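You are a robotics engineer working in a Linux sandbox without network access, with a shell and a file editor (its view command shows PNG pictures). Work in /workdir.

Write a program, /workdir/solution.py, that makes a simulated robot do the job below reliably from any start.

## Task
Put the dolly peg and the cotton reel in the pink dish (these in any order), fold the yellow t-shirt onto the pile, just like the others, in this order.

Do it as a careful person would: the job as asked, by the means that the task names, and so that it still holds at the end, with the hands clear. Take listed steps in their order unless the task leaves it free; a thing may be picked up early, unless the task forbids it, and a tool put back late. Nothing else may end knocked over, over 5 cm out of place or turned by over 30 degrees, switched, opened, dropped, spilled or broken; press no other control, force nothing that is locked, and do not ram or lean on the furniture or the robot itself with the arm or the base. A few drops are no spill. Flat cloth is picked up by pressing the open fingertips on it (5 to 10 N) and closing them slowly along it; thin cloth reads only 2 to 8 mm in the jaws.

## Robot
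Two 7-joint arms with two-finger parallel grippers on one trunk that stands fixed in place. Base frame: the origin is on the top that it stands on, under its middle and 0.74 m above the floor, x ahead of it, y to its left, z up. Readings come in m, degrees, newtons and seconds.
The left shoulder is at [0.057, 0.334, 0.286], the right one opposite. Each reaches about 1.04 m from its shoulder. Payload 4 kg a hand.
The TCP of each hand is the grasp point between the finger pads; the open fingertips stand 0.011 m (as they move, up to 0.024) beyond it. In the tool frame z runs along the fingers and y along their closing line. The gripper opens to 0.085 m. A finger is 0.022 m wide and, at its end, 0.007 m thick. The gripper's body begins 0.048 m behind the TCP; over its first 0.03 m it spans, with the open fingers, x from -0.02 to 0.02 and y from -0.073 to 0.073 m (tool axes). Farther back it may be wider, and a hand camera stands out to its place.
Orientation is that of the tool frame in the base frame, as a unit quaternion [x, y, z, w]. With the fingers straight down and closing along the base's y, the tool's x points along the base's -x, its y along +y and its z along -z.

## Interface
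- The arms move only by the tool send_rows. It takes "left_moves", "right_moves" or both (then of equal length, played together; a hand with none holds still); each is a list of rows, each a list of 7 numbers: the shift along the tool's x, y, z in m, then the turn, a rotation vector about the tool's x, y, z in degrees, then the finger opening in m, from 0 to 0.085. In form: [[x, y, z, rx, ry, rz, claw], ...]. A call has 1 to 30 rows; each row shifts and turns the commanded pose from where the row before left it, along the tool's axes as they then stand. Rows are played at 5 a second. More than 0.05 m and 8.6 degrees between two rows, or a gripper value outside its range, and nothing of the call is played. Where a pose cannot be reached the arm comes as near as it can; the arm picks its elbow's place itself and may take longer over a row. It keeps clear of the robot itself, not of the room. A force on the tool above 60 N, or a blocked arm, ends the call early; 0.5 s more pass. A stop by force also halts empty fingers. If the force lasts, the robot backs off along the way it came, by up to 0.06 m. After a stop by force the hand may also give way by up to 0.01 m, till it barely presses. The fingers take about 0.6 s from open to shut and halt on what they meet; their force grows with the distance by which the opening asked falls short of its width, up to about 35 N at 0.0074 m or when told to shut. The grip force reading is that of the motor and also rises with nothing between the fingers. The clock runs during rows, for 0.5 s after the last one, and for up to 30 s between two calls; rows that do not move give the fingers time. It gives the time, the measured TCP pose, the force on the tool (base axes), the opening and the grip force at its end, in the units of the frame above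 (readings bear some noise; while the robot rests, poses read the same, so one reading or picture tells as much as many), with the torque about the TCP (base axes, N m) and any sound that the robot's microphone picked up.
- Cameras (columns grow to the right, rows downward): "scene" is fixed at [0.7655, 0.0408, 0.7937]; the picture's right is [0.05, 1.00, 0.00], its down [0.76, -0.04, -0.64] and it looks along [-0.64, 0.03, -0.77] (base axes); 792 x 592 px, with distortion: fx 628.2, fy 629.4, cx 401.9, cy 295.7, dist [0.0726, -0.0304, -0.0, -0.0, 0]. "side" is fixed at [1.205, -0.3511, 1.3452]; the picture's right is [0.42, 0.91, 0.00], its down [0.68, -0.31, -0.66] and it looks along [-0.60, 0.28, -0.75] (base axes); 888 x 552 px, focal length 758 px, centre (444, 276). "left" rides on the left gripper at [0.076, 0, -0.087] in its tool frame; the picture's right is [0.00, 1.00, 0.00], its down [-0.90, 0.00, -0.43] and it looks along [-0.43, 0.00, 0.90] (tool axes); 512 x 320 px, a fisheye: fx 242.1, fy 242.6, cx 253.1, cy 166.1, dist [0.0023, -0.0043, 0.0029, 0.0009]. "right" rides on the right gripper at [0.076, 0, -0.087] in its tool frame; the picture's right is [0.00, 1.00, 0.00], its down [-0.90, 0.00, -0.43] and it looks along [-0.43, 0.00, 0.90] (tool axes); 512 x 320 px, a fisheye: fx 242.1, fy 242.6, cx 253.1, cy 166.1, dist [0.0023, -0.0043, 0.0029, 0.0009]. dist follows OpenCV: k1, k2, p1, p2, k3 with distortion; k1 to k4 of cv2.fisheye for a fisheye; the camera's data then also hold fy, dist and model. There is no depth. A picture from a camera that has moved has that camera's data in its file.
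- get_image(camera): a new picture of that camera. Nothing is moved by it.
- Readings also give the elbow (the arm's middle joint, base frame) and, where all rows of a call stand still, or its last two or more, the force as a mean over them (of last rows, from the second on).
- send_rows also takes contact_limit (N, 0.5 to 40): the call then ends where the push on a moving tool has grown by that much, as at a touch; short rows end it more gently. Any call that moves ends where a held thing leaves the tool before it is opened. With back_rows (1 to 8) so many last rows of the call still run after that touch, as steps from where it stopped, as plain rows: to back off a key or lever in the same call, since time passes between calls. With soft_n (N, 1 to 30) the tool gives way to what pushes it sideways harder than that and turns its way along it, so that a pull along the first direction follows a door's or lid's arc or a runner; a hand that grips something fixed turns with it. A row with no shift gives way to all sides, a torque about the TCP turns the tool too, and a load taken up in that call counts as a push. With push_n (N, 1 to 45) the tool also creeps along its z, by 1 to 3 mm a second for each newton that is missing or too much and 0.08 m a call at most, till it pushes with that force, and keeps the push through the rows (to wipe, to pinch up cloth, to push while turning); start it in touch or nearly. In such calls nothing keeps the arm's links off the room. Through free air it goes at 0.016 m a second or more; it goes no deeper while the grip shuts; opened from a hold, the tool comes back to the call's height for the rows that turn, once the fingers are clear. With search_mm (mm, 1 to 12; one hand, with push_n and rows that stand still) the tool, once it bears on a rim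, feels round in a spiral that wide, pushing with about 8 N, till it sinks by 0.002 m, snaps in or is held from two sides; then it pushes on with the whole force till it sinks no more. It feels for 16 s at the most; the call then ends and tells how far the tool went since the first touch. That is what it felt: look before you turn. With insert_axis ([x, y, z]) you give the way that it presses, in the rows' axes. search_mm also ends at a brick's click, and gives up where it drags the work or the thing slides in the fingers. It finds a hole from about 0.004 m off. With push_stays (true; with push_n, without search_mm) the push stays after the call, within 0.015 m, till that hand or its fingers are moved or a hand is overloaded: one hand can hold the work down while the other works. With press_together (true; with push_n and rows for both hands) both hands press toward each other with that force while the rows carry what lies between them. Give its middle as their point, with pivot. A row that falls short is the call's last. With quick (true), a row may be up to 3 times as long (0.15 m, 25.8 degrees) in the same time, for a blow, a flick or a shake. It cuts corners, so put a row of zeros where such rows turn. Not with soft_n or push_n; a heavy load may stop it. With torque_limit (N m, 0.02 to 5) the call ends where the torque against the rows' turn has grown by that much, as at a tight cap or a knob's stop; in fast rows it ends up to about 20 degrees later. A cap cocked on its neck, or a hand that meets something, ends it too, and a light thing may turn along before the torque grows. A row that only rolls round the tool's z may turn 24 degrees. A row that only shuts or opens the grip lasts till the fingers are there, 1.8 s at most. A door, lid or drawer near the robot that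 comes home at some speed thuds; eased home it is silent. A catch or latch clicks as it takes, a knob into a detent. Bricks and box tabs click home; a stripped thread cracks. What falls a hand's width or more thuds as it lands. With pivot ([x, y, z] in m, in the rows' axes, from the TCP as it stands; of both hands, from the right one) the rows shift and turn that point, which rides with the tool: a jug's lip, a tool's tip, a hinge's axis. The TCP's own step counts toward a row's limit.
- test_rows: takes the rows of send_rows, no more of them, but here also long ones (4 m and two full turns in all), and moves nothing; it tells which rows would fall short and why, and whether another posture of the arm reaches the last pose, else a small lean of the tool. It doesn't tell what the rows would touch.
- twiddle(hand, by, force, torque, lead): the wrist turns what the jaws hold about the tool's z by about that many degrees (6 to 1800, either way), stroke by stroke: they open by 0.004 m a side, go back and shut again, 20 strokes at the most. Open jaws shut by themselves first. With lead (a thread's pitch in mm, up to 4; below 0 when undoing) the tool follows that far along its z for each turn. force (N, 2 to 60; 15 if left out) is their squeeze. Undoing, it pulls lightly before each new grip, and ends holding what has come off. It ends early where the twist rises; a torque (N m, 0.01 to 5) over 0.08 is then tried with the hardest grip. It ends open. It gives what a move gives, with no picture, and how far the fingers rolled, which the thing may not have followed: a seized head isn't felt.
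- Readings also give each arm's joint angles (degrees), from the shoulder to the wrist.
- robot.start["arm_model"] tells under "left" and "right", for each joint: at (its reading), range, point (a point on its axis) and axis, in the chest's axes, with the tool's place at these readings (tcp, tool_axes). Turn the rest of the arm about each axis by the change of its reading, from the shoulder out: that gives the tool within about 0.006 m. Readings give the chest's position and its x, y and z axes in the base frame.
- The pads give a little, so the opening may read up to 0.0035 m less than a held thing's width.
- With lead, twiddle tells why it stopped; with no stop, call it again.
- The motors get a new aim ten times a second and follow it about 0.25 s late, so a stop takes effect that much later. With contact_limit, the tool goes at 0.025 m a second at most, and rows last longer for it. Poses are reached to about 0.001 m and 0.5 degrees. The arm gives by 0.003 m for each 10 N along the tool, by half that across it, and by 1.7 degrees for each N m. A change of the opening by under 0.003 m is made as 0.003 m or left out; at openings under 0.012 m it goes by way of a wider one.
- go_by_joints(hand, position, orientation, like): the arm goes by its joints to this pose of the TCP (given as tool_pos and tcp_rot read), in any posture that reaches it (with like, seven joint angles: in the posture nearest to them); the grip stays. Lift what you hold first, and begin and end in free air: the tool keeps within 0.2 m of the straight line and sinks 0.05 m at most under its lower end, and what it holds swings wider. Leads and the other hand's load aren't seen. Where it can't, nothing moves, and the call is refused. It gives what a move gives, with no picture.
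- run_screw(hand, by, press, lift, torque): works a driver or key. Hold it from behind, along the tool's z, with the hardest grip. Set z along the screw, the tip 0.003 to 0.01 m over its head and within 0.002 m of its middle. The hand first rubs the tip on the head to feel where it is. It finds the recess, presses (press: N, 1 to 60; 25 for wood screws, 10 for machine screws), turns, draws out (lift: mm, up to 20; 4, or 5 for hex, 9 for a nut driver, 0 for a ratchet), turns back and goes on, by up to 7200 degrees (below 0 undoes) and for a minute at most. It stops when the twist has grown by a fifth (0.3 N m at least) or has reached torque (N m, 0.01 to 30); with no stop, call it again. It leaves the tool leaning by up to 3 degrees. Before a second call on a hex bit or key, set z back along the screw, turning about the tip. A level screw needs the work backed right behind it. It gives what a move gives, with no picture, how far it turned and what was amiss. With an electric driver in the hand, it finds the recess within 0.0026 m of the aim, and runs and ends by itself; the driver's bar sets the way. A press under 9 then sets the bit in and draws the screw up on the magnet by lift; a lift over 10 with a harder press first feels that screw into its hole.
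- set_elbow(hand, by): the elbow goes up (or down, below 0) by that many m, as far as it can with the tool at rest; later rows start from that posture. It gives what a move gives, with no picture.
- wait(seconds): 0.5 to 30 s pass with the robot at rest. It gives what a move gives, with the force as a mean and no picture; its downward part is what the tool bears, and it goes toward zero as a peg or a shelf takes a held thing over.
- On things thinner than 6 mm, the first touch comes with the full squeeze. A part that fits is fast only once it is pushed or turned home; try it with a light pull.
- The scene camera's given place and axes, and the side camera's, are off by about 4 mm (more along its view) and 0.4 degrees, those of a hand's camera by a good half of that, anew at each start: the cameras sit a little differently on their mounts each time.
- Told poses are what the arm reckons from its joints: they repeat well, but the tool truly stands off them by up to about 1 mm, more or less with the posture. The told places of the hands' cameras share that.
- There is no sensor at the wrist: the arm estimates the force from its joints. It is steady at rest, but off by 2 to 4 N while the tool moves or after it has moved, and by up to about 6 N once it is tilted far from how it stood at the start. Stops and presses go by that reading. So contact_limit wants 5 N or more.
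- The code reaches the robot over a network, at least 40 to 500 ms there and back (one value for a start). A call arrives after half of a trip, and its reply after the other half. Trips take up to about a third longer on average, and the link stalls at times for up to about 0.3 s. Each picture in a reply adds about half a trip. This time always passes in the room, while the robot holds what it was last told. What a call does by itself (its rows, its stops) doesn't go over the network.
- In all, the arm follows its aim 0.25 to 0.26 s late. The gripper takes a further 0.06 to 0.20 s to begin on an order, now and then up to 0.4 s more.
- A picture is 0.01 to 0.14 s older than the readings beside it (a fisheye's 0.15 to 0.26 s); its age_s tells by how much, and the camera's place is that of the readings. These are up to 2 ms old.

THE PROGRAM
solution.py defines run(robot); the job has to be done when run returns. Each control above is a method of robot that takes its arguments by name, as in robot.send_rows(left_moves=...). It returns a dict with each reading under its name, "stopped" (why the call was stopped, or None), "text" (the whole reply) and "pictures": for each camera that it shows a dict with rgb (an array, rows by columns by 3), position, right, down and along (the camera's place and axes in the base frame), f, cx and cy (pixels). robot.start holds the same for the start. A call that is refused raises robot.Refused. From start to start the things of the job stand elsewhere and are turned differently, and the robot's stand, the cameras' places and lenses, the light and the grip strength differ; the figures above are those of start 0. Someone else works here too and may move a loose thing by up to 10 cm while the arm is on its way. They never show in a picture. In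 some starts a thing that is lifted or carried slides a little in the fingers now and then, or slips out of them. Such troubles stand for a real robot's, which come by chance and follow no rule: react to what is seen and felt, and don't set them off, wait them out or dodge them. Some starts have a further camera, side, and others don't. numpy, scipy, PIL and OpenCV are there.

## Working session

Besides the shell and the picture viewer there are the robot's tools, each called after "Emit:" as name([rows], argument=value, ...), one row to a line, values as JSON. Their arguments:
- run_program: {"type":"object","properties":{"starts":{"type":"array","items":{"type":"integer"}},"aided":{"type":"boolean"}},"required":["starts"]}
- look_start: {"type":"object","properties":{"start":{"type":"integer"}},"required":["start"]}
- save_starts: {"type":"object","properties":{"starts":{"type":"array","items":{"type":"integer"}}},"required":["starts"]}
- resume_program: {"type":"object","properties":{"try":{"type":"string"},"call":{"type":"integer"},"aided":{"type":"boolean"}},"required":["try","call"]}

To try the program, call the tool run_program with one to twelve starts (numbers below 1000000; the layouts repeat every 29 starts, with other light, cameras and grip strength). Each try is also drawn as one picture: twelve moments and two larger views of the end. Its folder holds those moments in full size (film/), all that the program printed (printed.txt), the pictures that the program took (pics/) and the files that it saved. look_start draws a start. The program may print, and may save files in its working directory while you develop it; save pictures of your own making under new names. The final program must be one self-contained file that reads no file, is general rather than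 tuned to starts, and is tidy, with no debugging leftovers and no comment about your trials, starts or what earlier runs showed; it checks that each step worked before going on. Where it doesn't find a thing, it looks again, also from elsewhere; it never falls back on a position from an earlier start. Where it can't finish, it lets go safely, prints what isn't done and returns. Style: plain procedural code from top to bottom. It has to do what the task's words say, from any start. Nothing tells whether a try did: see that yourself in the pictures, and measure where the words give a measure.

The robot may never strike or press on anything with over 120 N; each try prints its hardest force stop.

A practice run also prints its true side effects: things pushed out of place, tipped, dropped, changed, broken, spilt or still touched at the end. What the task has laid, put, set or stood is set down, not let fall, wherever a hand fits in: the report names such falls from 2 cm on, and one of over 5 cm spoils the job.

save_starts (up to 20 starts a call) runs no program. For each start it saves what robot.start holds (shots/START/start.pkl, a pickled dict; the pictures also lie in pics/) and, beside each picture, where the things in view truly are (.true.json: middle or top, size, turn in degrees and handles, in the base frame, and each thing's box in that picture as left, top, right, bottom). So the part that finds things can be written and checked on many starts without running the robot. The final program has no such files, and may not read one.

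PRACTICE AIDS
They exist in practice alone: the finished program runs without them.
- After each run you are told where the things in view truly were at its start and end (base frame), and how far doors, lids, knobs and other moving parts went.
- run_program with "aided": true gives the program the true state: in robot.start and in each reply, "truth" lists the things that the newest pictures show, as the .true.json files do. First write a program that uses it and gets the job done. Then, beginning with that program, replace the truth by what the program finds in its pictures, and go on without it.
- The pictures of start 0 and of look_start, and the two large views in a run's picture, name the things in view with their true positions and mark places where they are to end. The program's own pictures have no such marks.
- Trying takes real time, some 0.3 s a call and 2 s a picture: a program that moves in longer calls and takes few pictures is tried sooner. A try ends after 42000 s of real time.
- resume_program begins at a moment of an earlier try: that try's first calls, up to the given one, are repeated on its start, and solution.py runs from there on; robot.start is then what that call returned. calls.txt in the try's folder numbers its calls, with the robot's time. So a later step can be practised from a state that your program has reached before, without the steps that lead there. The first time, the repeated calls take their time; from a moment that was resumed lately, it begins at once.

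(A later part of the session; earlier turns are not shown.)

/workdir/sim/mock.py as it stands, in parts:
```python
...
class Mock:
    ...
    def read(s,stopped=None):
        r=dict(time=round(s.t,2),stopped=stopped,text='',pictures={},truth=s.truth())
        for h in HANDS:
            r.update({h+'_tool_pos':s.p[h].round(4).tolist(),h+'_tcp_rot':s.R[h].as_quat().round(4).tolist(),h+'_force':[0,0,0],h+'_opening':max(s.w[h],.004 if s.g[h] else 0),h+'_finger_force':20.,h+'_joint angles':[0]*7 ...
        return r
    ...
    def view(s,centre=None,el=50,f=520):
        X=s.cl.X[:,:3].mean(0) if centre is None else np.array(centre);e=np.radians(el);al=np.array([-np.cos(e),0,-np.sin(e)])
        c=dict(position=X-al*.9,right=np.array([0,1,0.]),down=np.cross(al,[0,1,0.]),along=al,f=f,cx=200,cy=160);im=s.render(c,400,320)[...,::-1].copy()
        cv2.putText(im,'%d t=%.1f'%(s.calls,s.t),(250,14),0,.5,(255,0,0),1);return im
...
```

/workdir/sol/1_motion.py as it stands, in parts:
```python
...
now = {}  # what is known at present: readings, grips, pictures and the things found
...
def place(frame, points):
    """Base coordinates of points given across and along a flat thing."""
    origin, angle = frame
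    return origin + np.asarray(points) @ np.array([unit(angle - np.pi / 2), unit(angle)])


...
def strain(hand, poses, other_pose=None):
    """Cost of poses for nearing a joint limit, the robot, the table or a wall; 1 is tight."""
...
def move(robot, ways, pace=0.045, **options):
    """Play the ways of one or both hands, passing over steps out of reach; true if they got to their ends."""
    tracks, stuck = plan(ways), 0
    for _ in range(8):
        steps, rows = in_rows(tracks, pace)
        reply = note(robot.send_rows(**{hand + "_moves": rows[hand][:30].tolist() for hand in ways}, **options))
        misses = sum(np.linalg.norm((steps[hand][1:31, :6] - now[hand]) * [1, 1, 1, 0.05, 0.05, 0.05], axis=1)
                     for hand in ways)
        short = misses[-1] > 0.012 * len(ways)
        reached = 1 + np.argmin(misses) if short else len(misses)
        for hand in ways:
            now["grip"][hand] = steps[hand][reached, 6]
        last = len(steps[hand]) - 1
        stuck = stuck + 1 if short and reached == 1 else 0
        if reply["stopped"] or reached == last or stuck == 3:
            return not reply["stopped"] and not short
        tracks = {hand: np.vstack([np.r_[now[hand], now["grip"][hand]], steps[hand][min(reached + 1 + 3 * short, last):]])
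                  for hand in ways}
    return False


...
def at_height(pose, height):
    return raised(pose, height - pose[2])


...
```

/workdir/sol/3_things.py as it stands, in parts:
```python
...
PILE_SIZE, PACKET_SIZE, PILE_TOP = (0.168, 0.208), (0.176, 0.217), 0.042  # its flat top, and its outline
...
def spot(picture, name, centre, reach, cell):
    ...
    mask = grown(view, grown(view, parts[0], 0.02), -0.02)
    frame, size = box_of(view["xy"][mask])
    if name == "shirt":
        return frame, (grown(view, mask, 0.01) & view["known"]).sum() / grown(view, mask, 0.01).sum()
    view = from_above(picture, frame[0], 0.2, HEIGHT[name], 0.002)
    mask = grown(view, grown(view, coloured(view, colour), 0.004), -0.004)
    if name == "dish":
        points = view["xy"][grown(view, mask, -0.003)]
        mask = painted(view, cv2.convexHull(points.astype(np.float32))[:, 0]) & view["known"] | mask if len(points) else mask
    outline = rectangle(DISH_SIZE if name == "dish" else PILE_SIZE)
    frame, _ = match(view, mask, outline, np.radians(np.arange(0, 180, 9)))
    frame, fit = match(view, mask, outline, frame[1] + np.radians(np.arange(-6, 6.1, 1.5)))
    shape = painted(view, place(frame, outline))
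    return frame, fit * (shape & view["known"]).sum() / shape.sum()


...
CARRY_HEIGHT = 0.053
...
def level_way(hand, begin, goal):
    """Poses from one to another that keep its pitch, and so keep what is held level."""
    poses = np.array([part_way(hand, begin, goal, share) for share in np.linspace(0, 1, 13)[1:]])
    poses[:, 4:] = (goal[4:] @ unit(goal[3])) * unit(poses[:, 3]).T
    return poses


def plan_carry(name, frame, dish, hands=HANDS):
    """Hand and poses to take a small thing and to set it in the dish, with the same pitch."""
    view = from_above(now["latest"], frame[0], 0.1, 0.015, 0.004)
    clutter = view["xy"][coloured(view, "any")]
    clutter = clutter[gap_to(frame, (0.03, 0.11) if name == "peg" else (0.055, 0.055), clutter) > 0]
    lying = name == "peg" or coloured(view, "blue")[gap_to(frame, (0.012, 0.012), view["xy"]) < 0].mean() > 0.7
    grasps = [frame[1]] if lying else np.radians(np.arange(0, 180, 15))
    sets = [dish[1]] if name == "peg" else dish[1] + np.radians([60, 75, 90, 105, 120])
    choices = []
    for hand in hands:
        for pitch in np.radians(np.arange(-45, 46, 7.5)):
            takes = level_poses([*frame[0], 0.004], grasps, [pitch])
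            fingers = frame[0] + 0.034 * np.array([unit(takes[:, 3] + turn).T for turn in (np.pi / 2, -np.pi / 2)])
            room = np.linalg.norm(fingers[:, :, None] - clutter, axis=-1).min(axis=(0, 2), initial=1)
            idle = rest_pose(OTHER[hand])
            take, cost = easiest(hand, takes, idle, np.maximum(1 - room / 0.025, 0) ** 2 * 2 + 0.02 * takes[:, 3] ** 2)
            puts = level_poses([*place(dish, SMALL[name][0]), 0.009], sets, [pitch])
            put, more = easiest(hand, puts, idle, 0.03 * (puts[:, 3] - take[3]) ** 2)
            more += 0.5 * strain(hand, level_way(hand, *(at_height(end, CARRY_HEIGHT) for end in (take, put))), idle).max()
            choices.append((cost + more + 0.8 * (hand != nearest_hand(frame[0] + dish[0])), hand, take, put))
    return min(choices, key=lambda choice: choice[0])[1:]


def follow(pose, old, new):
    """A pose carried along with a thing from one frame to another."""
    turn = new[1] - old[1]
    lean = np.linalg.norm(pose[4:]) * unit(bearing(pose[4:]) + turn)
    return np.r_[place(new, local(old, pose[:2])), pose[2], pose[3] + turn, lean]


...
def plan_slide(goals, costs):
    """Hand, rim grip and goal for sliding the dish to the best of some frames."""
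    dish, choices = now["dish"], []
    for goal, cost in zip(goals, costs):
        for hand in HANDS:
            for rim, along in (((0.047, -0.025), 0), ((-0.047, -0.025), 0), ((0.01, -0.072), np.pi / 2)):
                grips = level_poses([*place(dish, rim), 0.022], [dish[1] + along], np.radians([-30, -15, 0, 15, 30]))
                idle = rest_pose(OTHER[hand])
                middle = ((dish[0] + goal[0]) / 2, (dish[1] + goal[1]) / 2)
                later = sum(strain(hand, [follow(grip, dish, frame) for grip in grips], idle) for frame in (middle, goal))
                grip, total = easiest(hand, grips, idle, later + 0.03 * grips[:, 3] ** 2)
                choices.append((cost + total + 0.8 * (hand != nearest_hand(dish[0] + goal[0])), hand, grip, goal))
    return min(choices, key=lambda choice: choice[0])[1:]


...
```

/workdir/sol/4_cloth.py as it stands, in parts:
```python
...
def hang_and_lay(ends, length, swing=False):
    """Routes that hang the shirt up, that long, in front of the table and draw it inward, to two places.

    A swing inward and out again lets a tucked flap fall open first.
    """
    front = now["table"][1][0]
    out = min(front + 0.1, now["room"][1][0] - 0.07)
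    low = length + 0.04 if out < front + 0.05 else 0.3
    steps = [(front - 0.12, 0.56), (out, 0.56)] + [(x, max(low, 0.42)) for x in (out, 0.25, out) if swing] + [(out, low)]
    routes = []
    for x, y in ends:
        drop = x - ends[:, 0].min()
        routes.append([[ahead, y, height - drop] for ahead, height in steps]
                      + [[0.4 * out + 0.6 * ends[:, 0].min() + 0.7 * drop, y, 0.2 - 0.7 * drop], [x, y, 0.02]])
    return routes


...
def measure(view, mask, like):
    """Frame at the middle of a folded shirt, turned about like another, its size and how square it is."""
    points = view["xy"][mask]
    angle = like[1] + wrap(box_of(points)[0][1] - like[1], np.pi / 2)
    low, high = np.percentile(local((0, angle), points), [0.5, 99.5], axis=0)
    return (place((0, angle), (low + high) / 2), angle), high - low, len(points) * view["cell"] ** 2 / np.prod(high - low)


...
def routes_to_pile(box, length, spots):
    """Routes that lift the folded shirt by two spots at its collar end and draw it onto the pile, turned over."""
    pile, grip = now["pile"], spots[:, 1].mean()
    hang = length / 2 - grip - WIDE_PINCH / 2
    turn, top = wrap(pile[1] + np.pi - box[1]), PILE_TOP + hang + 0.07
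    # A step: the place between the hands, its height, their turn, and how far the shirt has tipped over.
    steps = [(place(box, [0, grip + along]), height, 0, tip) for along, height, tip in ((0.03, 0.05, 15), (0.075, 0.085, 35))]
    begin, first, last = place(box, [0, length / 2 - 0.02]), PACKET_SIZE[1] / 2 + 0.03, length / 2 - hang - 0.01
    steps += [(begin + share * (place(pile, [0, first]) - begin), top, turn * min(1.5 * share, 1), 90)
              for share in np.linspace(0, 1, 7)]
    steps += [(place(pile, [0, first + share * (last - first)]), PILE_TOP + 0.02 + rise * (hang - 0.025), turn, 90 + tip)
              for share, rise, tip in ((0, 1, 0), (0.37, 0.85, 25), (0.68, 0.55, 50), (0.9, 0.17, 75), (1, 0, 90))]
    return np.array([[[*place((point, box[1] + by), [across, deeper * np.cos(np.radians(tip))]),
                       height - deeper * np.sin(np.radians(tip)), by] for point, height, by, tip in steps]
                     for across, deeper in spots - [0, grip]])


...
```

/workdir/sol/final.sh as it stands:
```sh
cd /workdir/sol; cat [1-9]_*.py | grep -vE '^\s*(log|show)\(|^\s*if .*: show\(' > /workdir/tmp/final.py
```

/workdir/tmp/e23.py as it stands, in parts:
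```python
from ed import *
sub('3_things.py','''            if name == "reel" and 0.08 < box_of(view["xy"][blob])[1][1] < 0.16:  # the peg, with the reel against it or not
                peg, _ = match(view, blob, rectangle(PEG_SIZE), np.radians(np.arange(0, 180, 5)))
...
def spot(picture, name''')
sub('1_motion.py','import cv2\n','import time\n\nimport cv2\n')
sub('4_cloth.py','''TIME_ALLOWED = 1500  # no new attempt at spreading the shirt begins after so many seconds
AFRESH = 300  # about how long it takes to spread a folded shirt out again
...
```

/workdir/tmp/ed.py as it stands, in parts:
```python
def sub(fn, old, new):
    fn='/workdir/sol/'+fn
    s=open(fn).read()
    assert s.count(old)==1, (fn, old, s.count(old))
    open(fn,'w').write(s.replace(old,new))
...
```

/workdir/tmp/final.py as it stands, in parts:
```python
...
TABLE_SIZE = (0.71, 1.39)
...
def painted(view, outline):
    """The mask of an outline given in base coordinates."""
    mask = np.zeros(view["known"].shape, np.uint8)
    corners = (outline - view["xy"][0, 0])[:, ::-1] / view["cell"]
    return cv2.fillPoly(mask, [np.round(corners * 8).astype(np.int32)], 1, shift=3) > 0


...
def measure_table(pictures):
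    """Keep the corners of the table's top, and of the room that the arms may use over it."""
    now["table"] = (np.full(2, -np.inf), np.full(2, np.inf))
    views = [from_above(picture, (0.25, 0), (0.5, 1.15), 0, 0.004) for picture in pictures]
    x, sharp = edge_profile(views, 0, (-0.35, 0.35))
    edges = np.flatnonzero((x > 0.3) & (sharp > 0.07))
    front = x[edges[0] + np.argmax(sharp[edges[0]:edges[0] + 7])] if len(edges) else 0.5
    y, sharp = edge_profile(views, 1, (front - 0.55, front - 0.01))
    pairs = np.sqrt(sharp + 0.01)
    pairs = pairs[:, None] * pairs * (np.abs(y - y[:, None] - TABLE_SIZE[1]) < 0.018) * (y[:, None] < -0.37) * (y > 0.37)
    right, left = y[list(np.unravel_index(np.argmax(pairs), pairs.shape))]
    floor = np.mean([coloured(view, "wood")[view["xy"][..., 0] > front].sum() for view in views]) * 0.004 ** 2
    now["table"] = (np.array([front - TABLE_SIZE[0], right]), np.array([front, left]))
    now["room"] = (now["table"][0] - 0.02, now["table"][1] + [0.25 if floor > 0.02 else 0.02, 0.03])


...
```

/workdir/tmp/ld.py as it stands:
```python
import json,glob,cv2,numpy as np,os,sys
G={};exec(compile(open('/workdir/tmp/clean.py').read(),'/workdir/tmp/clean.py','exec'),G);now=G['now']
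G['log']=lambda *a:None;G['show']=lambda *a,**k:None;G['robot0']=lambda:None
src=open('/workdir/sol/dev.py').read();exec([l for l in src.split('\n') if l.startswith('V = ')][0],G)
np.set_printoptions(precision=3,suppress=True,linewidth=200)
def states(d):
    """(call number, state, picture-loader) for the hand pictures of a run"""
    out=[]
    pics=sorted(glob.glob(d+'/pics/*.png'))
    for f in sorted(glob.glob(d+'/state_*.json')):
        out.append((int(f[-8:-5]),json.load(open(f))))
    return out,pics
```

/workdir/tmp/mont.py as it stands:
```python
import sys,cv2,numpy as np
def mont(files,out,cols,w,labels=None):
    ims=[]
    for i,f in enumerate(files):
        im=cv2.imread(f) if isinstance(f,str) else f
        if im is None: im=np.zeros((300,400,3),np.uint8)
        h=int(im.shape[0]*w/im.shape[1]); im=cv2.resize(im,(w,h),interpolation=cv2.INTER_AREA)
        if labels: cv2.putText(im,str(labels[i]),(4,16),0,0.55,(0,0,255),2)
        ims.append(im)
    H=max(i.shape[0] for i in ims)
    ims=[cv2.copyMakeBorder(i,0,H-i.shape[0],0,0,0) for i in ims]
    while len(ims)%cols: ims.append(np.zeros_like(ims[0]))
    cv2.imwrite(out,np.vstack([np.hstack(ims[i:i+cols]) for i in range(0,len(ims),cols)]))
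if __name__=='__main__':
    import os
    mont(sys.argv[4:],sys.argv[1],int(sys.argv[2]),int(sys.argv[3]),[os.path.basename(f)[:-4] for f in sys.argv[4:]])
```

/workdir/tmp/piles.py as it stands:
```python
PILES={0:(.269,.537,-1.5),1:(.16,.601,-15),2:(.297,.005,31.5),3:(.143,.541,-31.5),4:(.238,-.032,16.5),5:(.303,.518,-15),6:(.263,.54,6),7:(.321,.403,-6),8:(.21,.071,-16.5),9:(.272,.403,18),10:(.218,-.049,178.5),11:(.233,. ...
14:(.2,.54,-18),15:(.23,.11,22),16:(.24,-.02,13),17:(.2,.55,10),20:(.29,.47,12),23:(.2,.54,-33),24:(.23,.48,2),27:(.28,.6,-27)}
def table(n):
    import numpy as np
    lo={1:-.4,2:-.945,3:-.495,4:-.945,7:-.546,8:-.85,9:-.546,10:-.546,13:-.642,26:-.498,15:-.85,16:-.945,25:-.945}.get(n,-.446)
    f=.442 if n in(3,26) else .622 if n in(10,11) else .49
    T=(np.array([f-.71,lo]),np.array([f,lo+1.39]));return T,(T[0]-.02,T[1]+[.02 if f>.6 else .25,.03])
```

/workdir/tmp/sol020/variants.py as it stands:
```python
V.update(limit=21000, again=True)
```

```bash
cd /workdir/tmp; cat > e24.py <<'E'
from ed import *
sub('1_motion.py','''        tracks = {hand: np.vstack([np.r_[now[hand], now["grip"][hand]], steps[hand][min(reached + 1 + 3 * short, last):]])
                  for hand in ways}
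''','''        onward = min(reached + 1 + 3 * short, last)
        tracks = {hand: np.vstack([np.r_[now[hand], now["grip"][hand]], steps[hand][onward:]]) for hand in ways}
''')
sub('2_sight.py','''    pairs = np.sqrt(sharp + 0.01)
    pairs = pairs[:, None] * pairs * (np.abs(y - y[:, None] - TABLE_SIZE[1]) < 0.018) * (y[:, None] < -0.37) * (y > 0.37)
''','''    possible = (np.abs(y - y[:, None] - TABLE_SIZE[1]) < 0.018) & (y[:, None] < -0.37) & (y > 0.37)
    pairs = np.outer(sharp + 0.01, sharp + 0.01) * possible
''')
sub('3_things.py','''        mask = painted(view, cv2.convexHull(points.astype(np.float32))[:, 0]) & view["known"] | mask if len(points) else mask
''','''        if len(points):
            mask |= painted(view, cv2.convexHull(points.astype(np.float32))[:, 0]) & view["known"]
''')
sub('3_things.py','''            more += 0.5 * strain(hand, level_way(hand, *(at_height(end, CARRY_HEIGHT) for end in (take, put))), idle).max()
''','''            way = level_way(hand, at_height(take, CARRY_HEIGHT), at_height(put, CARRY_HEIGHT))
            more += 0.5 * strain(hand, way, idle).max()
''')
sub('3_things.py','''                middle = ((dish[0] + goal[0]) / 2, (dish[1] + goal[1]) / 2)
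                later = sum(strain(hand, [follow(grip, dish, frame) for grip in grips], idle) for frame in (middle, goal))
''','''                stops = (((dish[0] + goal[0]) / 2, (dish[1] + goal[1]) / 2), goal)
                later = sum(strain(hand, [follow(grip, dish, stop) for grip in grips], idle) for stop in stops)
''')
sub('4_cloth.py','''    steps = [(front - 0.12, 0.56), (out, 0.56)] + [(x, max(low, 0.42)) for x in (out, 0.25, out) if swing] + [(out, low)]
''','''    swings = [(x, max(low, 0.42)) for x in (out, 0.25, out)] if swing else []
    steps = [(front - 0.12, 0.56), (out, 0.56), *swings, (out, low)]
''')
sub('4_cloth.py','''    return (place((0, angle), (low + high) / 2), angle), high - low, len(points) * view["cell"] ** 2 / np.prod(high - low)
''','''    fill = len(points) * view["cell"] ** 2 / np.prod(high - low)
    return (place((0, angle), (low + high) / 2), angle), high - low, fill
''')
sub('4_cloth.py','''    steps = [(place(box, [0, grip + along]), height, 0, tip) for along, height, tip in ((0.03, 0.05, 15), (0.075, 0.085, 35))]
''','''    steps = [(place(box, [0, grip + 0.03]), 0.05, 0, 15), (place(box, [0, grip + 0.075]), 0.085, 0, 35)]
''')
sub('4_cloth.py','''    steps += [(place(pile, [0, first + share * (last - first)]), PILE_TOP + 0.02 + rise * (hang - 0.025), turn, 90 + tip)
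              for share, rise, tip in ((0, 1, 0), (0.37, 0.85, 25), (0.68, 0.55, 50), (0.9, 0.17, 75), (1, 0, 90))]
''','''    steps += [(place(pile, [0, first + share * (last - first)]), PILE_TOP + 0.02 + rise * (hang - 0.025), turn, tip)
              for share, rise, tip in ((0, 1, 90), (0.37, 0.85, 115), (0.68, 0.55, 140), (0.9, 0.17, 165), (1, 0, 180))]
''')
E
python e24.py; sh ../sol/build.sh; sh ../sol/final.sh; awk 'length>120{print FNR": "$0}' final.py; cat ../sim/go.py; sed -n '30,60p' ../sim/go4.py; sed -n '/^# -* folding/,$p' final.py
```

```text
import sys,os
from mock import *
from mont import mont
n=int(sys.argv[1]);seed=int(sys.argv[2]) if len(sys.argv)>2 else 0
d=f'/workdir/tmp/mock/x_start{n}';os.makedirs(d,exist_ok=True);os.chdir(d);os.system('rm -f *')
G={};exec(compile(open('/workdir/solution.py').read(),'/workdir/solution.py','exec'),G)
m=Mock(n,seed=seed);t=time.time();G['run'](m);print('sim %.0f real %.0f calls %d'%(m.t,time.time()-t,m.calls))
if m.film: mont(m.film[-48:],'film.png',8,250)
    try: print('put',G['put_on_pile'](robot,0),G['lies_neatly'](robot),G['put_on_pile'](robot,.042),G['lies_neatly'](robot))
    except ZeroDivisionError as e: print('EXC',e)
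    a=now['pile'][1];side.append(np.vstack([draw(m.cl,260,np.r_[now['pile'][0],.14],(np.sin(a),-np.cos(a),.15),600),draw(m.cl,260,np.r_[now['pile'][0],.05],(0.01,0,1),600)]))
    mont(side[-28::3],'side.png',5,260) if 0 else cv2.imwrite('side.png',np.hstack(side[:-1][-18::3]+side[-1:]))
G['_run']=_run;G['run'](m);print('sim %.0f real %.0f calls %d'%(m.t,time.time()-t,m.calls))
if m.film: mont(m.film[-48:],'film.png',4,400)
# ---------------------------------------------------------------- folding

TIME_ALLOWED = 1500  # no new attempt at spreading the shirt begins after so many seconds
SLOW_MOTION = 20  # nor after so many times as long in real time, which is limited too
AFRESH = 300  # about how long it takes to spread a folded shirt out again
HEM_SHORT = 0.062  # the fingers bring the hem this near to the collar end
# Ways to pinch the corners of the collar end: how far in from that end and from the side, splay and tilt.
CORNER_GRIPS = ((0.027, 0.02, 27, 0.18), (0.022, 0.017, 35, 0.22), (0.024, 0.02, 10, 0.12))


def time_left(needed=0):
    return max(now["reply"]["time"], (time.time() - now["began"]) / SLOW_MOTION) + needed < TIME_ALLOWED


def fold_far_side(robot, frame, spots, excess):
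    """Draw the shirt outward by its open side and fold that in, abreast of the other fold."""
    far = -SIDE[now["hands"][0]]
    grips = np.array([(0.211 + excess / 2, 0.085), (0.118, 0.404)])
    shift = max(min(now["table"][1][0] - 0.17, 0.33) - place(frame, [0, 0.21])[0], 0.03)
    goal = (frame[0] + [shift, 0], frame[1])
    routes = [[[*point, 0] for point in ([*spot, 0.018], [*place(goal, grip * [far, 1]), 0.018], *fold)]
              for spot, grip, fold in zip(spots, grips, fold_over(goal, far, grips))]
    _, takes, ways = plan_pair(np.c_[spots, [0.008] * 2], frame[1], routes, [now["hands"]])
    now["shirt"] = (place(goal, [0, 0.21]), goal[1])
    return pinch(robot, takes) and lay_down(robot, ways, 0.035, sweep=0.04)


def fold_sides(robot, view, mask):
    """Spread the shirt face down, as often as it takes, and fold both its sides in."""
    laid, fits = False, []  # how well it lay each time that it was laid flat in a row
    while mask.any() and time_left() and not any(holding([hand]) for hand in HANDS):
        near, spots = SIDE[now["hands"][0]], None
        if laid:
            frame, length = find_laid(view, mask, near)
            fit = overlap(view, mask, place(frame, ONE_SIDE_FOLDED * [-near, 1]))
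            spots = side_spots(view, mask, frame, np.array([-near, 1]), HALF[[3, 6]]) if fit > 0.66 else None
        fits = fits + [fit] if laid else []
        if spots is None:
            laid = spread(robot, view, mask, laid)
        else:
            excess = np.linalg.norm(spots[0] - frame[0]) - 0.245
            smooth = fit > (0.88 if time_left(AFRESH) else 0.84) and length > 0.39 and -0.03 < excess < 0.018
            face_up = print_shows(view, mask, (place(frame, [0, 0.18]), frame[1]), (0.15, 0.16))
            pleated = len(fits) >= 4 and max(fits[-3:]) < 0.865 or len(fits) >= 8
            laid = False
            if pleated and not smooth:  # this hold does not undo the pleat
                draw_out(robot, spots[0], bearing(spots[0] - now["cloth"]), 0.009)
            elif face_up or not smooth:
                laid = lay_flat(robot, frame, spots, swing=fit < 0.8)
            elif fold_far_side(robot, frame, spots, excess):
                return True
        put_down(robot)
        view, mask = look_over(robot, now["work"] + [0.06, 0], 0.52)
    return False


def measure(view, mask, like):
    """Frame at the middle of a folded shirt, turned about like another, its size and how square it is."""
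    points = view["xy"][mask]
    angle = like[1] + wrap(box_of(points)[0][1] - like[1], np.pi / 2)
    low, high = np.percentile(local((0, angle), points), [0.5, 99.5], axis=0)
    fill = len(points) * view["cell"] ** 2 / np.prod(high - low)
    return (place((0, angle), (low + high) / 2), angle), high - low, fill


def look_at_folded(robot, height, level, lengths):
    """The points and the size of the partly folded shirt if it is square and of such a length, else None."""
    view, mask = look_over(robot, now["shirt"][0], height, level)
    if not mask.any():
        return None
    now["shirt"], size, fill = measure(view, mask, now["shirt"])
    square = fill > 0.84 and 0.15 < size[0] < 0.208 or not time_left(AFRESH)
    return (view["xy"][mask], size) if square and lengths[0] < size[1] < lengths[1] else None


def midline(points, box, length):
    """The frame of a strip, set along the middle between its edges."""
    across, along = local(box, points).T
    marks = np.linspace(-0.4, 0.4, 17) * length
    cuts = [across[np.abs(along - mark) < 0.004] for mark in marks]
    slope, offset = np.polyfit(marks, [(cut.min(initial=0) + cut.max(initial=0)) / 2 for cut in cuts], 1)
    return place(box, [offset, 0]), box[1] - slope


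def fold_in_half(robot):
    """Draw the strip within reach of both hands and lay its hem just short of its collar end."""
    for _ in range(3):
        strip = look_at_folded(robot, 0.5, 0.008, (0.37, 0.46))
        if strip is None:
            return False
        length = strip[1][1]
        box = midline(strip[0], now["shirt"], length)
        across, along = local(box, strip[0]).T
        sides = np.percentile(across[np.abs(along - length / 2 + 0.03) < 0.015], [1, 99]) + [0.017, -0.017]
        spots = np.array([(side, along[np.abs(across - side) < 0.012].max() - 0.024) for side in sides])
        aside, pull = abs(place(box, [0, -length / 2])[1]), 0
        while aside - pull > 0.335 or aside - pull > 0.15 and gap_to(
                now["pile"], PACKET_SIZE, place(box, [(side, pull + 0.03) for side in (-0.09, 0, 0.09)])).min() > 0.015:
            pull += 0.01
        crease = (spots[:, 1].mean() - length / 2 + HEM_SHORT) / 2
        routes = []
        for spot in spots:
            start = spot + [0, pull]
            goal = np.array([np.clip(spot[0], -0.072, 0.072), pull + 2 * crease - spot[1]])
            route = [(*spot, 0.075), (*start, 0.075)] if pull else [(*(spot - [0, 0.01]), 0.025)]
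            route += [(*(start + share * (goal - start)), height)
                      for share, height in ((0.25, 0.12), (0.5, 0.155), (0.75, 0.115), (1, 0.024))]
            routes.append([[*place(box, step[:2]), step[2], 0] for step in route])
        _, takes, ways = plan_pair(np.c_[place(box, spots), [0.01] * 2], box[1] + np.pi / 2, routes,
                                   [HANDS, HANDS[::-1]], (-30, -15, 0, 15, 30))
        if pinch(robot, takes) and lay_down(robot, ways, 0.035, sweep=0.05):
            now["shirt"] = (place(box, [0, pull - length / 4]), box[1])
            return True
        put_down(robot)
    return False


def routes_to_pile(box, length, spots):
    """Routes that lift the folded shirt by two spots at its collar end and draw it onto the pile, turned over."""
    pile, grip = now["pile"], spots[:, 1].mean()
    hang = length / 2 - grip - WIDE_PINCH / 2
    turn, top = wrap(pile[1] + np.pi - box[1]), PILE_TOP + hang + 0.07
    # A step: the place between the hands, its height, their turn, and how far the shirt has tipped over.
    steps = [(place(box, [0, grip + 0.03]), 0.05, 0, 15), (place(box, [0, grip + 0.075]), 0.085, 0, 35)]
    begin, first, last = place(box, [0, length / 2 - 0.02]), PACKET_SIZE[1] / 2 + 0.03, length / 2 - hang - 0.01
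    steps += [(begin + share * (place(pile, [0, first]) - begin), top, turn * min(1.5 * share, 1), 90)
              for share in np.linspace(0, 1, 7)]
    steps += [(place(pile, [0, first + share * (last - first)]), PILE_TOP + 0.02 + rise * (hang - 0.025), turn, tip)
              for share, rise, tip in ((0, 1, 90), (0.37, 0.85, 115), (0.68, 0.55, 140), (0.9, 0.17, 165), (1, 0, 180))]
    return np.array([[[*place((point, box[1] + by), [across, deeper * np.cos(np.radians(tip))]),
                       height - deeper * np.sin(np.radians(tip)), by] for point, height, by, tip in steps]
                     for across, deeper in spots - [0, grip]])


def as_they_hang(spots, takes):
    """Where the pinched spots seem to lie on the hanging shirt, which swings aside as the hands lean."""
    downs = [(rotation(now[hand]) * rotation(take).inv()).apply([0, 0, -1])[0] for hand, take in takes.items()]
    first, second = (now[hand] for hand in takes)
    swing = np.mean(downs, axis=0)[:2] @ unit(bearing(second - first))
    return spots + swing * np.c_[[-0.012] * 2, 0.23 * spots[:, 0]]


def put_on_pile(robot):
    """Pinch both halves of the folded shirt at the corners of its collar end and lay it on the pile."""
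    for grip, inset, splay, tilt in CORNER_GRIPS:
        packet = look_at_folded(robot, 0.42, 0.015, (0.175, 0.26))
        if packet is None:
            return False
        box, (width, length) = now["shirt"], packet[1]
        grip += np.clip(0.8 * (length - 0.208), 0, 0.008)  # the longer it is, the farther in its hem lies
        across, along = local(box, packet[0]).T
        sides = np.percentile(across[along < 0.05 - length / 2], [1, 99]) + [inset, -inset]
        spots = np.array([(side, along[np.abs(across - side) < 0.01].min() + grip) for side in sides])
        cost, takes, ways = plan_pair(np.c_[place(box, spots), [0.012] * 2], box[1] + np.pi / 2,
                                      routes_to_pile(box, length, spots), [HANDS, HANDS[::-1]],
                                      range(-30, 31, 10), splay, tilt * unit(box[1]))
        if cost > 8:
            return False
        if pinch(robot, takes, WIDE_PINCH) and carry(robot, {hand: way[:2] for hand, way in ways.items()}, 0.03):
            view, mask = cloth_in([take_picture(robot, hand) for hand in HANDS], box[0])
            bare = ((place(box, [0, 0.025 - length / 2]), box[1]), (width, 0.04))
            under = view["known"] & (gap_to(*bare, view["xy"]) < 0)
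            if (mask & under).sum() <= 0.15 * under.sum():
                if not carry(robot, {hand: way[2:-5] for hand, way in ways.items()}, 0.035):
                    return False
                for way, route in zip(ways.values(), routes_to_pile(box, length, as_they_hang(spots, takes))):
                    way[:, :3] = route[:, :3]
                return lay_down(robot, {hand: way[-5:] for hand, way in ways.items()}, 0.025, sweep=0.06, opening=0.05)
            back = {hand: [way[0][:3], raised(takes[hand], 0.012)[:3]] for hand, way in ways.items()}
            lay_down(robot, back, 0.03, 0.02)
        put_down(robot)
    return False


def lies_neatly(robot):
    """Whether the shirt lies on the pile with its print up, square, and edge on edge with the others."""
    view, mask = look_over(robot, now["pile"][0], 0.42, PILE_TOP + 0.012)
    if not mask.any():
        return False
    ends = np.percentile(local(now["pile"], view["xy"][mask]), [0.3, 99.7], axis=0)
    over = ends * [[-1], [1]] - np.array(PACKET_SIZE) / 2
    box, size, fill = measure(view, mask, now["pile"])
    off = max(np.abs(over).max(), np.abs(size - PACKET_SIZE).max())
    return print_shows(view, mask, box, size - 0.03) and fill > 0.85 and off < 0.024


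# ---------------------------------------------------------------- the job

def begin(robot):
    now.clear()
    now.update({"began": time.time(), "grip": {hand: 0.085 for hand in HANDS},
                "gain": {}, "pictures": [], "last seen": {}, "dish stood": [],
                "table": (np.array([-0.16, -0.4]), np.array([0.5, 0.4])),
                "room": (np.array([-0.2, -0.44]), np.array([0.6, 0.44]))})
    note(robot.start)


def find_shirt(robot):
    """The view from above and the mask of the shirt, wherever and however it lies, or None."""
    frame = find(robot, "shirt")
    return frame and look_over(robot, frame[0], 0.42, 0.02)


def fold_shirt(robot):
    """Fold the shirt onto the pile, starting over till it lies there neatly."""
    while time_left():
        now["pile"] = now.get("pile") or find_pile(robot)
        seen = find_shirt(robot)
        if now["pile"] is None or seen is None:
            return False
        choose_work_place()
        stood = len(now["dish stood"])
        zone = ((now["work"] + [0.03, 0], np.pi / 2), (0.6, 0.5))
        for _ in range(2):
            make_room(robot, zone, seen[0]["xy"][seen[1]][::20])
        if gap_to(*zone, place(now["dish"], rectangle(DISH_SIZE))).min() < -0.03:
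            return False
        if len(now["dish stood"]) > stood:
            seen = find_shirt(robot) or seen
        if fold_sides(robot, *seen) and fold_in_half(robot):
            rest(robot, HANDS)
            bring_dish_back(robot, place(now["shirt"], np.mgrid[-0.1:0.11:0.02, -0.12:0.13:0.02].reshape(2, -1).T))
            now["pile"] = find_pile(robot) or now["pile"]
            if put_on_pile(robot):
                neat = lies_neatly(robot)
                if neat or not time_left(AFRESH):
                    return neat
        put_down(robot)
        rest(robot, HANDS)
        now["pictures"] = [take_picture(robot, hand) for hand in HANDS] + now["pictures"][2:]
    return False


def run(robot):
    begin(robot)
    survey(robot)
    undone = []
    for name in ("reel", "peg"):
        if not put_in_dish(robot, name):
            undone.append(f"the {name} is not in the dish")
    if undone or not fold_shirt(robot):
        undone.append("the t-shirt is not folded onto the pile")
    if "dish" in now and not bring_dish_back(robot):
        undone.append("the dish is not back in its place")
    rest(robot, HANDS)
    print("Not done: " + "; ".join(undone) if undone else "Done.")
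```

```bash
cd /workdir; cp solution.py tmp/devsol.py; cp tmp/final.py solution.py; cd sim; sed -i "s#open('/workdir/solution.py').read(),'/workdir/solution.py'#open('/workdir/tmp/devsol.py').read(),'/workdir/tmp/devsol.py'#; s#G\['put_on_pile'\](robot,0),G\['lies_neatly'\](robot),G\['put_on_pile'\](robot,.042),G\['lies_neatly'\](robot)#G['put_on_pile'](robot),G['lies_neatly'](robot)#" go4.py; (timeout 540 python go.py 5 > /workdir/tmp/go5.out 2>&1 &) ; timeout 200 python go4.py 0; grep -E "END|REALLY|Error|spots" /workdir/tmp/mock/x_start0/log.txt; timeout 200 python go4.py 2;  grep -E "END|REALLY|Error|spots" /workdir/tmp/mock/x_start2/log.txt; grep -h -B1 "^REALLY" /workdir/runs/020_start*/log.txt | grep print | tr '\n' ' '; sleep 200; cat /workdir/tmp/go5.out
```

```text
  !! overstretch 0.131 of 0.090
  !! overstretch 0.131 of 0.090
  !! overstretch 0.131 of 0.090
  !! overstretch 0.131 of 0.090
  !! overstretch 0.131 of 0.090
  !! overstretch 0.131 of 0.090
  !! overstretch 0.131 of 0.090
  !! overstretch 0.131 of 0.090
  !! overstretch 0.131 of 0.090
  !! overstretch 0.131 of 0.090
  !! overstretch 0.131 of 0.090
  !! overstretch 0.131 of 0.090
  !! overstretch 0.131 of 0.090
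  !! overstretch 0.131 of 0.090
  !! overstretch 0.131 of 0.090
  !! overstretch 0.131 of 0.090
  !! overstretch 0.129 of 0.090
  !! overstretch 0.129 of 0.090
  !! overstretch 0.130 of 0.090
  !! overstretch 0.130 of 0.090
  !! overstretch 0.129 of 0.090
  !! overstretch 0.129 of 0.090
  !! overstretch 0.131 of 0.090
  !! overstretch 0.129 of 0.090
  !! overstretch 0.129 of 0.090
  !! overstretch 0.130 of 0.090
  !! overstretch 0.130 of 0.090
  !! overstretch 0.129 of 0.090
  !! overstretch 0.129 of 0.090
  !! overstretch 0.131 of 0.090
  !! overstretch 0.131 of 0.090
  !! overstretch 0.131 of 0.090
  !! overstretch 0.131 of 0.090
  !! overstretch 0.131 of 0.090
  !! overstretch 0.131 of 0.090
  !! overstretch 0.131 of 0.090
  !! overstretch 0.131 of 0.090
  !! overstretch 0.131 of 0.090
  !! overstretch 0.131 of 0.090
  !! overstretch 0.131 of 0.090
  !! overstretch 0.131 of 0.090
  !! overstretch 0.131 of 0.090
  !! overstretch 0.131 of 0.090
  !! overstretch 0.131 of 0.090
  !! overstretch 0.131 of 0.090
  !! overstretch 0.131 of 0.090
  !! overstretch 0.131 of 0.090
  !! overstretch 0.131 of 0.090
put True False
sim 29 real 25 calls 10
spots [-0.065 -0.08   0.066 -0.076] 0.17236523497619907 0.21035878382702702
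END [ 0.017  0.021 -0.002 -0.036] 4.290605545043947
REALLY False
put False False
sim 6 real 1 calls 2
spots [-0.068 -0.076  0.068 -0.078] 0.17600035667419434 0.21200358867645264
END [-0.352  0.17   0.329 -0.211] -31.000000000000007
REALLY False
print 771 print 1212 print 1150 print 851 print 1128 print 0 print 0 print 799 print 891 print 0 print 0 print 861 print 1277 print 0 print 1071 print 1111 print 845 print 1251 print 947 print 1319 print 670 print 899 
```

```bash
cd /workdir/tmp; grep -E "^pair|SHOW" mock/x_start2/log.txt | cut -c1-220; python - <<'E'
from ld import *
O={};exec(compile(open('clean020.py').read(),'o','exec'),O);O['now']=now;O['V']=dict(back=-.01,endz=.02)
F={};exec(compile(open('final.py').read(),'o','exec'),F);F['now']=now
now['pile']=(np.array([.25,.45]),.7);box=(np.array([.3,.1]),-1.5);sp=np.array([[-.065,-.08],[.066,-.076]])
print(np.abs(O['routes_to_pile'](box,.21,sp,0)-F['routes_to_pile'](box,.21,sp)).max())
now['table']=(np.array([-.2,-.5]),np.array([.5,.9]));now['room']=(now['table'][0],now['table'][1]+.25);e=np.array([[.1,.2],[.2,-.1]])
print([np.abs(np.array(O['hang_and_lay'](e,.46,s))-F['hang_and_lay'](e,.46,s)).max() for s in (0,1)])
E
sed -n 1,60p kin.py | cut -c1-200; cat go5.out | grep -v overstretch
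```

```text
SHOW folded 0.176 0.212 0.98 {'centre': [0.291, -0.48, 0.014], 'own_corners': [[0.255, -0.567, 0.01], [0.326, -0.567, 0.012], [0.222, -0.52, 0.018], [0.366, -0.525, 0.006]], 'neck': [0.29, -0.578, 0.002], 'lies_open': 0,
pair 36.28 left [ 0.222 -0.557  0.012 -0.995  0.645 -0.663] -> [ 0.276 -0.092  0.062  2.112] right [ 0.358 -0.559  0.012  0.471 -0.082  0.16 ] -> [0.204 0.024 0.062 2.112]
SHOW end 0.112 0.158 0.98 {'centre': [0.291, -0.48, 0.014], 'own_corners': [[0.255, -0.567, 0.01], [0.326, -0.567, 0.012], [0.222, -0.52, 0.018], [0.366, -0.525, 0.006]], 'neck': [0.29, -0.578, 0.002], 'lies_open': 0, 't
0.0
[np.float64(0.0), np.float64(0.0)]
from ld import *
from piles import *
import time
globals().update({k:G[k] for k in 'place unit strain HANDS OTHER SIDE rest_pose plan'.split()})
V=G['V'];V.update(eval(os.environ.get('V','{}')))
what=sys.argv[1].split(',');ns=[int(a) for a in sys.argv[2].split(',')] if len(sys.argv)>2 else sorted(PILES)
pp=G['plan_pair'];out=[]
def spy(*a,**k):
    if os.environ.get('SK'): a=(*a[:4],range(-45,46,15))
    t=time.time();b=pp(*a,**k);tr=plan({h:[(p,None) for p in w] for h,w in b[2].items()},b[1])
    c=np.array([[strain(h,tr[h][k,:6],tr[OTHER[h]][k,:6])[0] for h in HANDS] for k in range(len(tr['left']))]);k=c.max(1).argmax()
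    d=lambda p:'%4.0f|%3.0f %3.0f'%tuple(np.degrees(p[3:6]))
    out.append('%.1f L%.1f R%.1f @%d/%d take l(%s) r(%s) end l(%s) r(%s) %.1fs'%(b[0],*c.max(0),k,len(c),d(b[1]['left']),d(b[1]['right']),d(tr['left'][-1]),d(tr['right'][-1]),time.time()-t))
    if os.environ.get('D'):
        for k in range(len(c)): print(k,c[k].round(1),tr['left'][k,:3],d(tr['left'][k]),tr['right'][k,:3],d(tr['right'][k]))
    raise StopIteration
G['plan_pair']=spy
def grid(w,l): return np.mgrid[-w/2:w/2:.002,-l/2:l/2:.002].reshape(2,-1).T
for n in ns:
    x,y,a=PILES[n];now['table'],now['room']=table(n);now['pile']=(np.array([x,y]),np.radians(a));G['choose_work_place']();now['grip']={h:0 for h in HANDS}
    for h in HANDS: now[h]=rest_pose(h)
    if os.environ.get('REV'): now['hands']=now['hands'][::-1]
    near=SIDE[now['hands'][0]];wx,wy=now['work'];fr=(np.array([wx,wy+near*.21]),-near*np.pi/2);sx=min(now['table'][1][0]-.17,.33)
    for w in what:
      try:
        if w=='lay': G['lay_flat'](None,fr,place(fr,np.array([(.228,.09),(.137,.407)])*[-near,1]),True)
        if w=='diag':
            f2=(np.array([wx+.17+max(now['table'][1][0]-V['tx']-max(wx-.09,.15),0),wy+near*.14]),fr[1]-near*.87);G['lay_flat'](None,f2,place(f2,np.array([(.228,.09),(.125,.38)])*[-near,1]),True)
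        if w=='tee':
            f2=(np.array([max(wx-.09,.15,now['table'][1][0]-V['tx']),wy]),0);G['lay_flat'](None,f2,place(f2,np.array([(.2,.02),(.14,.305)])*[-near*(-1 if os.environ.get('IN') else 1),1]),True)
        if w=='far': G['fold_far_side'](None,fr,place(fr,np.array([(.228,.09),(.137,.407)])*[-near,1]),0)
        if w=='half':
            now['shirt']=(np.array([sx,wy]),fr[1]);G['look_at_folded']=lambda *a:(place(now['shirt'],grid(.18,.415)),np.array([.18,.415]));G['fold_in_half'](None)
        if w=='put':
            c=abs(wy+near*.21);pull=max(c-.335,min(max(c-V['aside'],0),.22+abs(abs(wy)-.36)*0 if abs(wy)>.2 else 1));now['shirt']=(np.array([sx,wy+near*(.1-pull)]),fr[1]);G['look_at_folded']=lambda *a
        if w=='again':
            now['shirt']=(now['pile'][0]+eval(os.environ.get('OFF','0')),now['pile'][1]+float(os.environ.get('TURN',0)));G['look_at_folded']=lambda *a:(place(now['shirt'],grid(.18,.21)),np.array([.18,
      except StopIteration: print(n,(x,y,a),now['work'],w,out[-1])

if 'push' in what:
  def mv(*a,**k): raise StopIteration
  G['move']=mv;L=[];G['log']=lambda *a:L.append(a)
  for n in ns:
    x,y,a=PILES[n];now['table'],now['room']=table(n);now['pile']=(np.array([x,y]),np.radians(a));now['dish']=(np.array([9,9.]),0)
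    for h in HANDS: now[h]=rest_pose(h)
    r=[]
    for axis in (0,1):
      for sign in (-1,1):
        try: G['push_in'](None,grid(.184,.2)+np.eye(2)[axis]*sign*.03,axis,sign)
        except StopIteration: pass
        r.append('%s %4.1f lean %2.0f'%(L[-1][3][0],L[-1][-1],np.degrees(np.linalg.norm(L[-1][4][4:]))))
    print(n,(x,y,a),' | '.join(r))
```

```bash
cd /workdir/tmp; for i in $(seq 50); do pgrep -f "go.py 5" >/dev/null || break; sleep 5; done; grep -v overstretch go5.out | tail; cmp final.py ../solution.py && echo same; rm -rf sol021; cp -r ../sol sol021; cp final.py final021.py; grep -nE 'open\(|import |print\(' ../solution.py
```

```text
same
7:import time
9:import cv2
10:import numpy as np
11:from scipy.spatial.transform import Rotation
1496:    print("Not done: " + "; ".join(undone) if undone else "Done.")
```

```bash
cd /workdir/tmp; pgrep -af "go.py"; cat go5.out | tail -5; ls -la mock/x_start5 | head; sleep 45; pgrep -af "go.py"; cat go5.out | grep -v overstretch | tail
```

```text
17364 timeout 540 python go.py 5
total 1864
drwxr-xr-x  2 agent agent  4096 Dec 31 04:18 .
drwxr-xr-x 22 agent agent  4096 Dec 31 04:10 ..
-rw-r--r--  1 agent agent 15532 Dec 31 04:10 pic001_left.png
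-rw-r--r--  1 agent agent 15023 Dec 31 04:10 pic002_right.png
-rw-r--r--  1 agent agent 15030 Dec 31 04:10 pic003_left.png
-rw-r--r--  1 agent agent 16312 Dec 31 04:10 pic004_right.png
-rw-r--r--  1 agent agent 21387 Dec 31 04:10 pic005_right.png
-rw-r--r--  1 agent agent 25133 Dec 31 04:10 pic006_left.png
-rw-r--r--  1 agent agent 27213 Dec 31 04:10 pic007_left.png
```

```bash
cd /workdir/tmp; cat go5.out | tail -3; ls mock/x_start5 | wc -l; python - <<'E'
import glob,cv2,numpy as np
P=sorted(glob.glob('mock/x_start5/pic*.png'))[-48:]
ims=[cv2.putText(cv2.resize(cv2.imread(p),(200,125)),p[-13:-4],(2,12),0,.4,(0,0,255)) for p in P]
while len(ims)%8: ims.append(ims[0]*0)
cv2.imwrite('o.png',np.vstack([np.hstack(ims[i:i+8]) for i in range(0,len(ims),8)]))
E
```

```text
106
```

View /workdir/tmp/o.png

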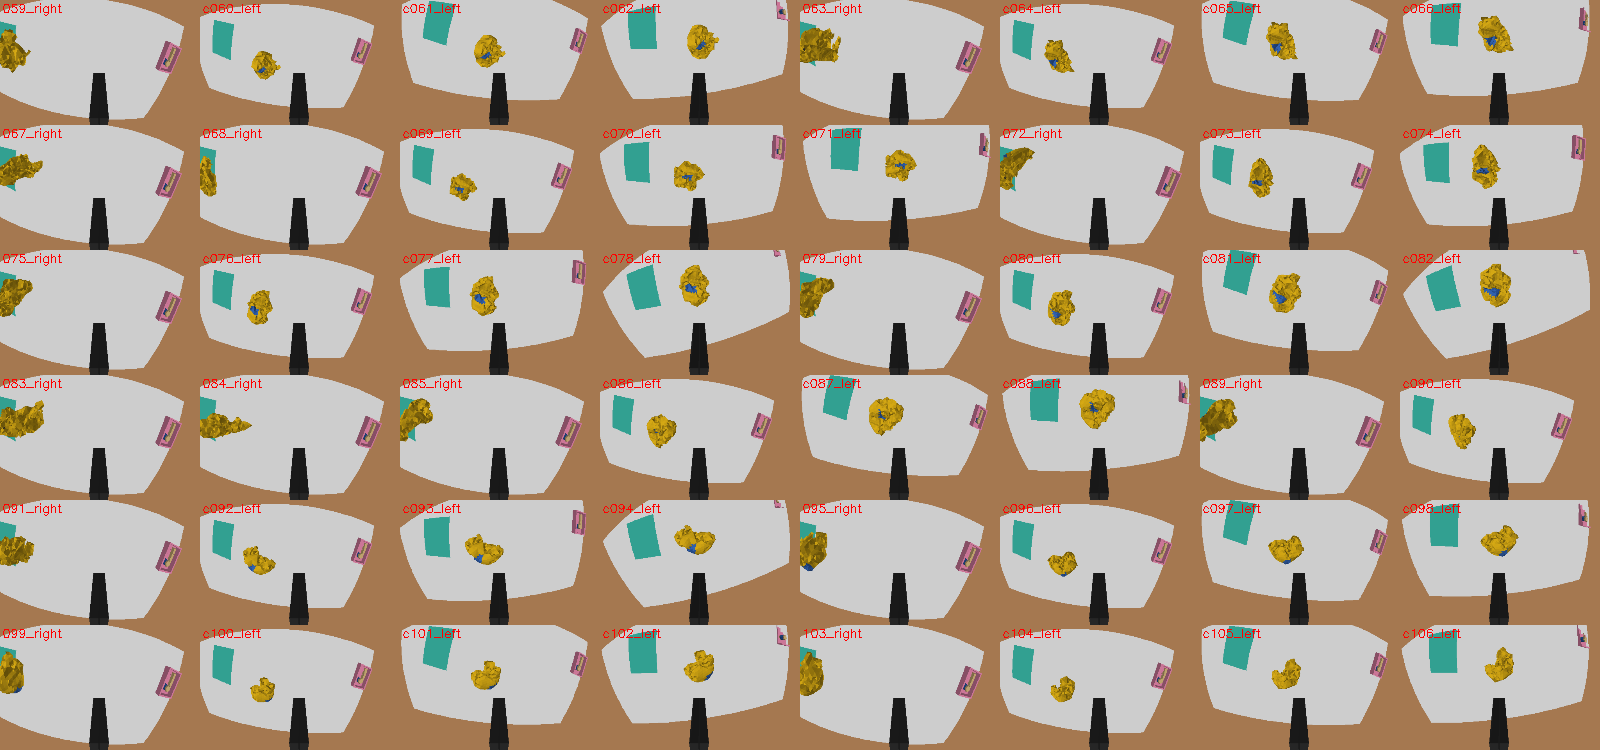

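```bash
cd /workdir/sim; cat go2.py | cut -c1-260
```

```text
import sys,os
from mock import *
from mont import mont
n=int(sys.argv[1])
d=f'/workdir/tmp/mock/x_start{n}';os.makedirs(d,exist_ok=True);os.chdir(d);os.system('rm -f *')
G={};exec(compile(open('/workdir/solution.py').read(),'/workdir/solution.py','exec'),G);now=G['now']
m=Mock(n,c=float(os.environ.get('C',.024)));t=time.time()
for k in('dolly peg','cotton reel','pink dish'): m.L.pop(k,None)
def _run(robot):
    G['begin'](robot);G['survey'](robot);p=G['find_pile'](robot);now['pile']=(p[0],np.pi*(n%29 in(10,11))+G['wrap'](p[1],np.pi));G['choose_work_place']()
    sg=G['SIDE'][now['hands'][0]];x,y=now['work'];m.flat(np.array([x,y+sg*.21]),-sg*90,int(os.environ.get('UP',1)));U=m.cl.U
    X=m.cl.X;k=X[:,0]<x-.09;X[k,0]=2*(x-.09)-X[k,0];X[k,2]=.012;m.cl.advance(300)
    now['pictures']=[G['take_picture'](robot,h) for h in HANDS]
    ok=G['fold_sides'](robot,*G['look_over'](robot,now['work']+[.06,0],.52));print('sides',ok)
    ok=ok and G['fold_in_half'](robot);print('half',ok)
    ok=ok and G['put_on_pile'](robot,0);print('put',ok)
    print('neat',ok and G['lies_neatly'](robot))
G['_run']=_run;G['run'](m);print('sim %.0f real %.0f calls %d'%(m.t,time.time()-t,m.calls))
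if m.film: mont(m.film[-48:],'film.png',8,250)
```

```bash
cd /workdir/sim; sed -e "s#G\['put_on_pile'\](robot,0)#G['put_on_pile'](robot)#" -e "s#G\['_run'\]=_run;G\['run'\](m)#_run(m)#" -e "s#^def _run(robot):#_lf=G['lay_flat'];_do=G['draw_out']\nG['lay_flat']=lambda *a,**k:(print('lay',m.t,flush=True),_lf(*a,**k))[1]\nG['draw_out']=lambda *a,**k:(print('draw',m.t,flush=True),_do(*a,**k))[1]\ndef _run(robot):#" go2.py > go5.py; (UP=0 timeout 200 python -u go5.py 0 2>&1 | grep -v overstretch > /workdir/tmp/a.out &); UP=1 timeout 200 python -u go5.py 2 2>&1 | grep -v overstretch; sleep 3; echo ---; cat /workdir/tmp/a.out
```

```text
lay 11.959999999999921
sides True
half False
put False
neat False
sim 52 real 9 calls 20
---
```

```bash
sleep 30; cat /workdir/tmp/a.out; cd /workdir/sim; sed -i "s#open('/workdir/solution.py').read(),'/workdir/solution.py'#open('/workdir/tmp/devsol.py').read(),'/workdir/tmp/devsol.py'#; s#G\['put_on_pile'\](robot,0)#G['put_on_pile'](robot)#" go2.py; UP=1 timeout 100 python go2.py 2 | grep -v overstretch; grep -E "SHOW (near|folded)|LOOK" /workdir/tmp/mock/x_start2/log.txt | cut -c1-100
```

```text
sides True
half False
put False
neat False
sim 52 real 9 calls 20
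SHOW near 0.92 0.417 {'centre': [0.266, -0.385, 0.005], 'own_corners': [[0.2, -0.162, 0.006], [0.385
LOOK whole 0.92/0.00 up 0 L 0.417 excess -0.022 [0.212 0.069 0.131 0.388] 92.1370531734936
SHOW folded 0.286 0.406 0.85 {'centre': [0.325, -0.361, 0.006], 'own_corners': [[0.17, -0.147, 0.026
```

```bash
cd /workdir/tmp; cat a.out; cat sol020/[1-9]_*.py sol020/dev.py > dev020.py; cd ../sim; sed -e "s#/workdir/tmp/devsol.py#/workdir/tmp/dev020.py#g" -e "s#G\['put_on_pile'\](robot)#G['put_on_pile'](robot,0)#" go2.py > go2old.py; UP=1 timeout 100 python go2old.py 2 | grep -v overstretch; grep -E "SHOW (near|folded)|LOOK" /workdir/tmp/mock/x_start2/log.txt | cut -c1-100; for u in 0 1; do UP=$u C=0.018 timeout 60 python -u go5.py 11 2>&1 | grep -v overstretch | tr '\n' ';'; echo; done
```

```text
sides True
half False
put False
neat False
sim 52 real 9 calls 20
SHOW near 0.92 0.417 {'centre': [0.266, -0.385, 0.005], 'own_corners': [[0.2, -0.162, 0.006], [0.385
LOOK whole 0.92/0.88 up 0 L 0.417 excess -0.022 [0.212 0.069 0.131 0.388] 92.1370531734936
SHOW folded 0.286 0.406 0.85 {'centre': [0.325, -0.361, 0.006], 'own_corners': [[0.17, -0.147, 0.026
draw 11.959999999999921;
lay 11.959999999999921;sides True;half True;put False;neat False;sim 71 real 17 calls 26;
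```

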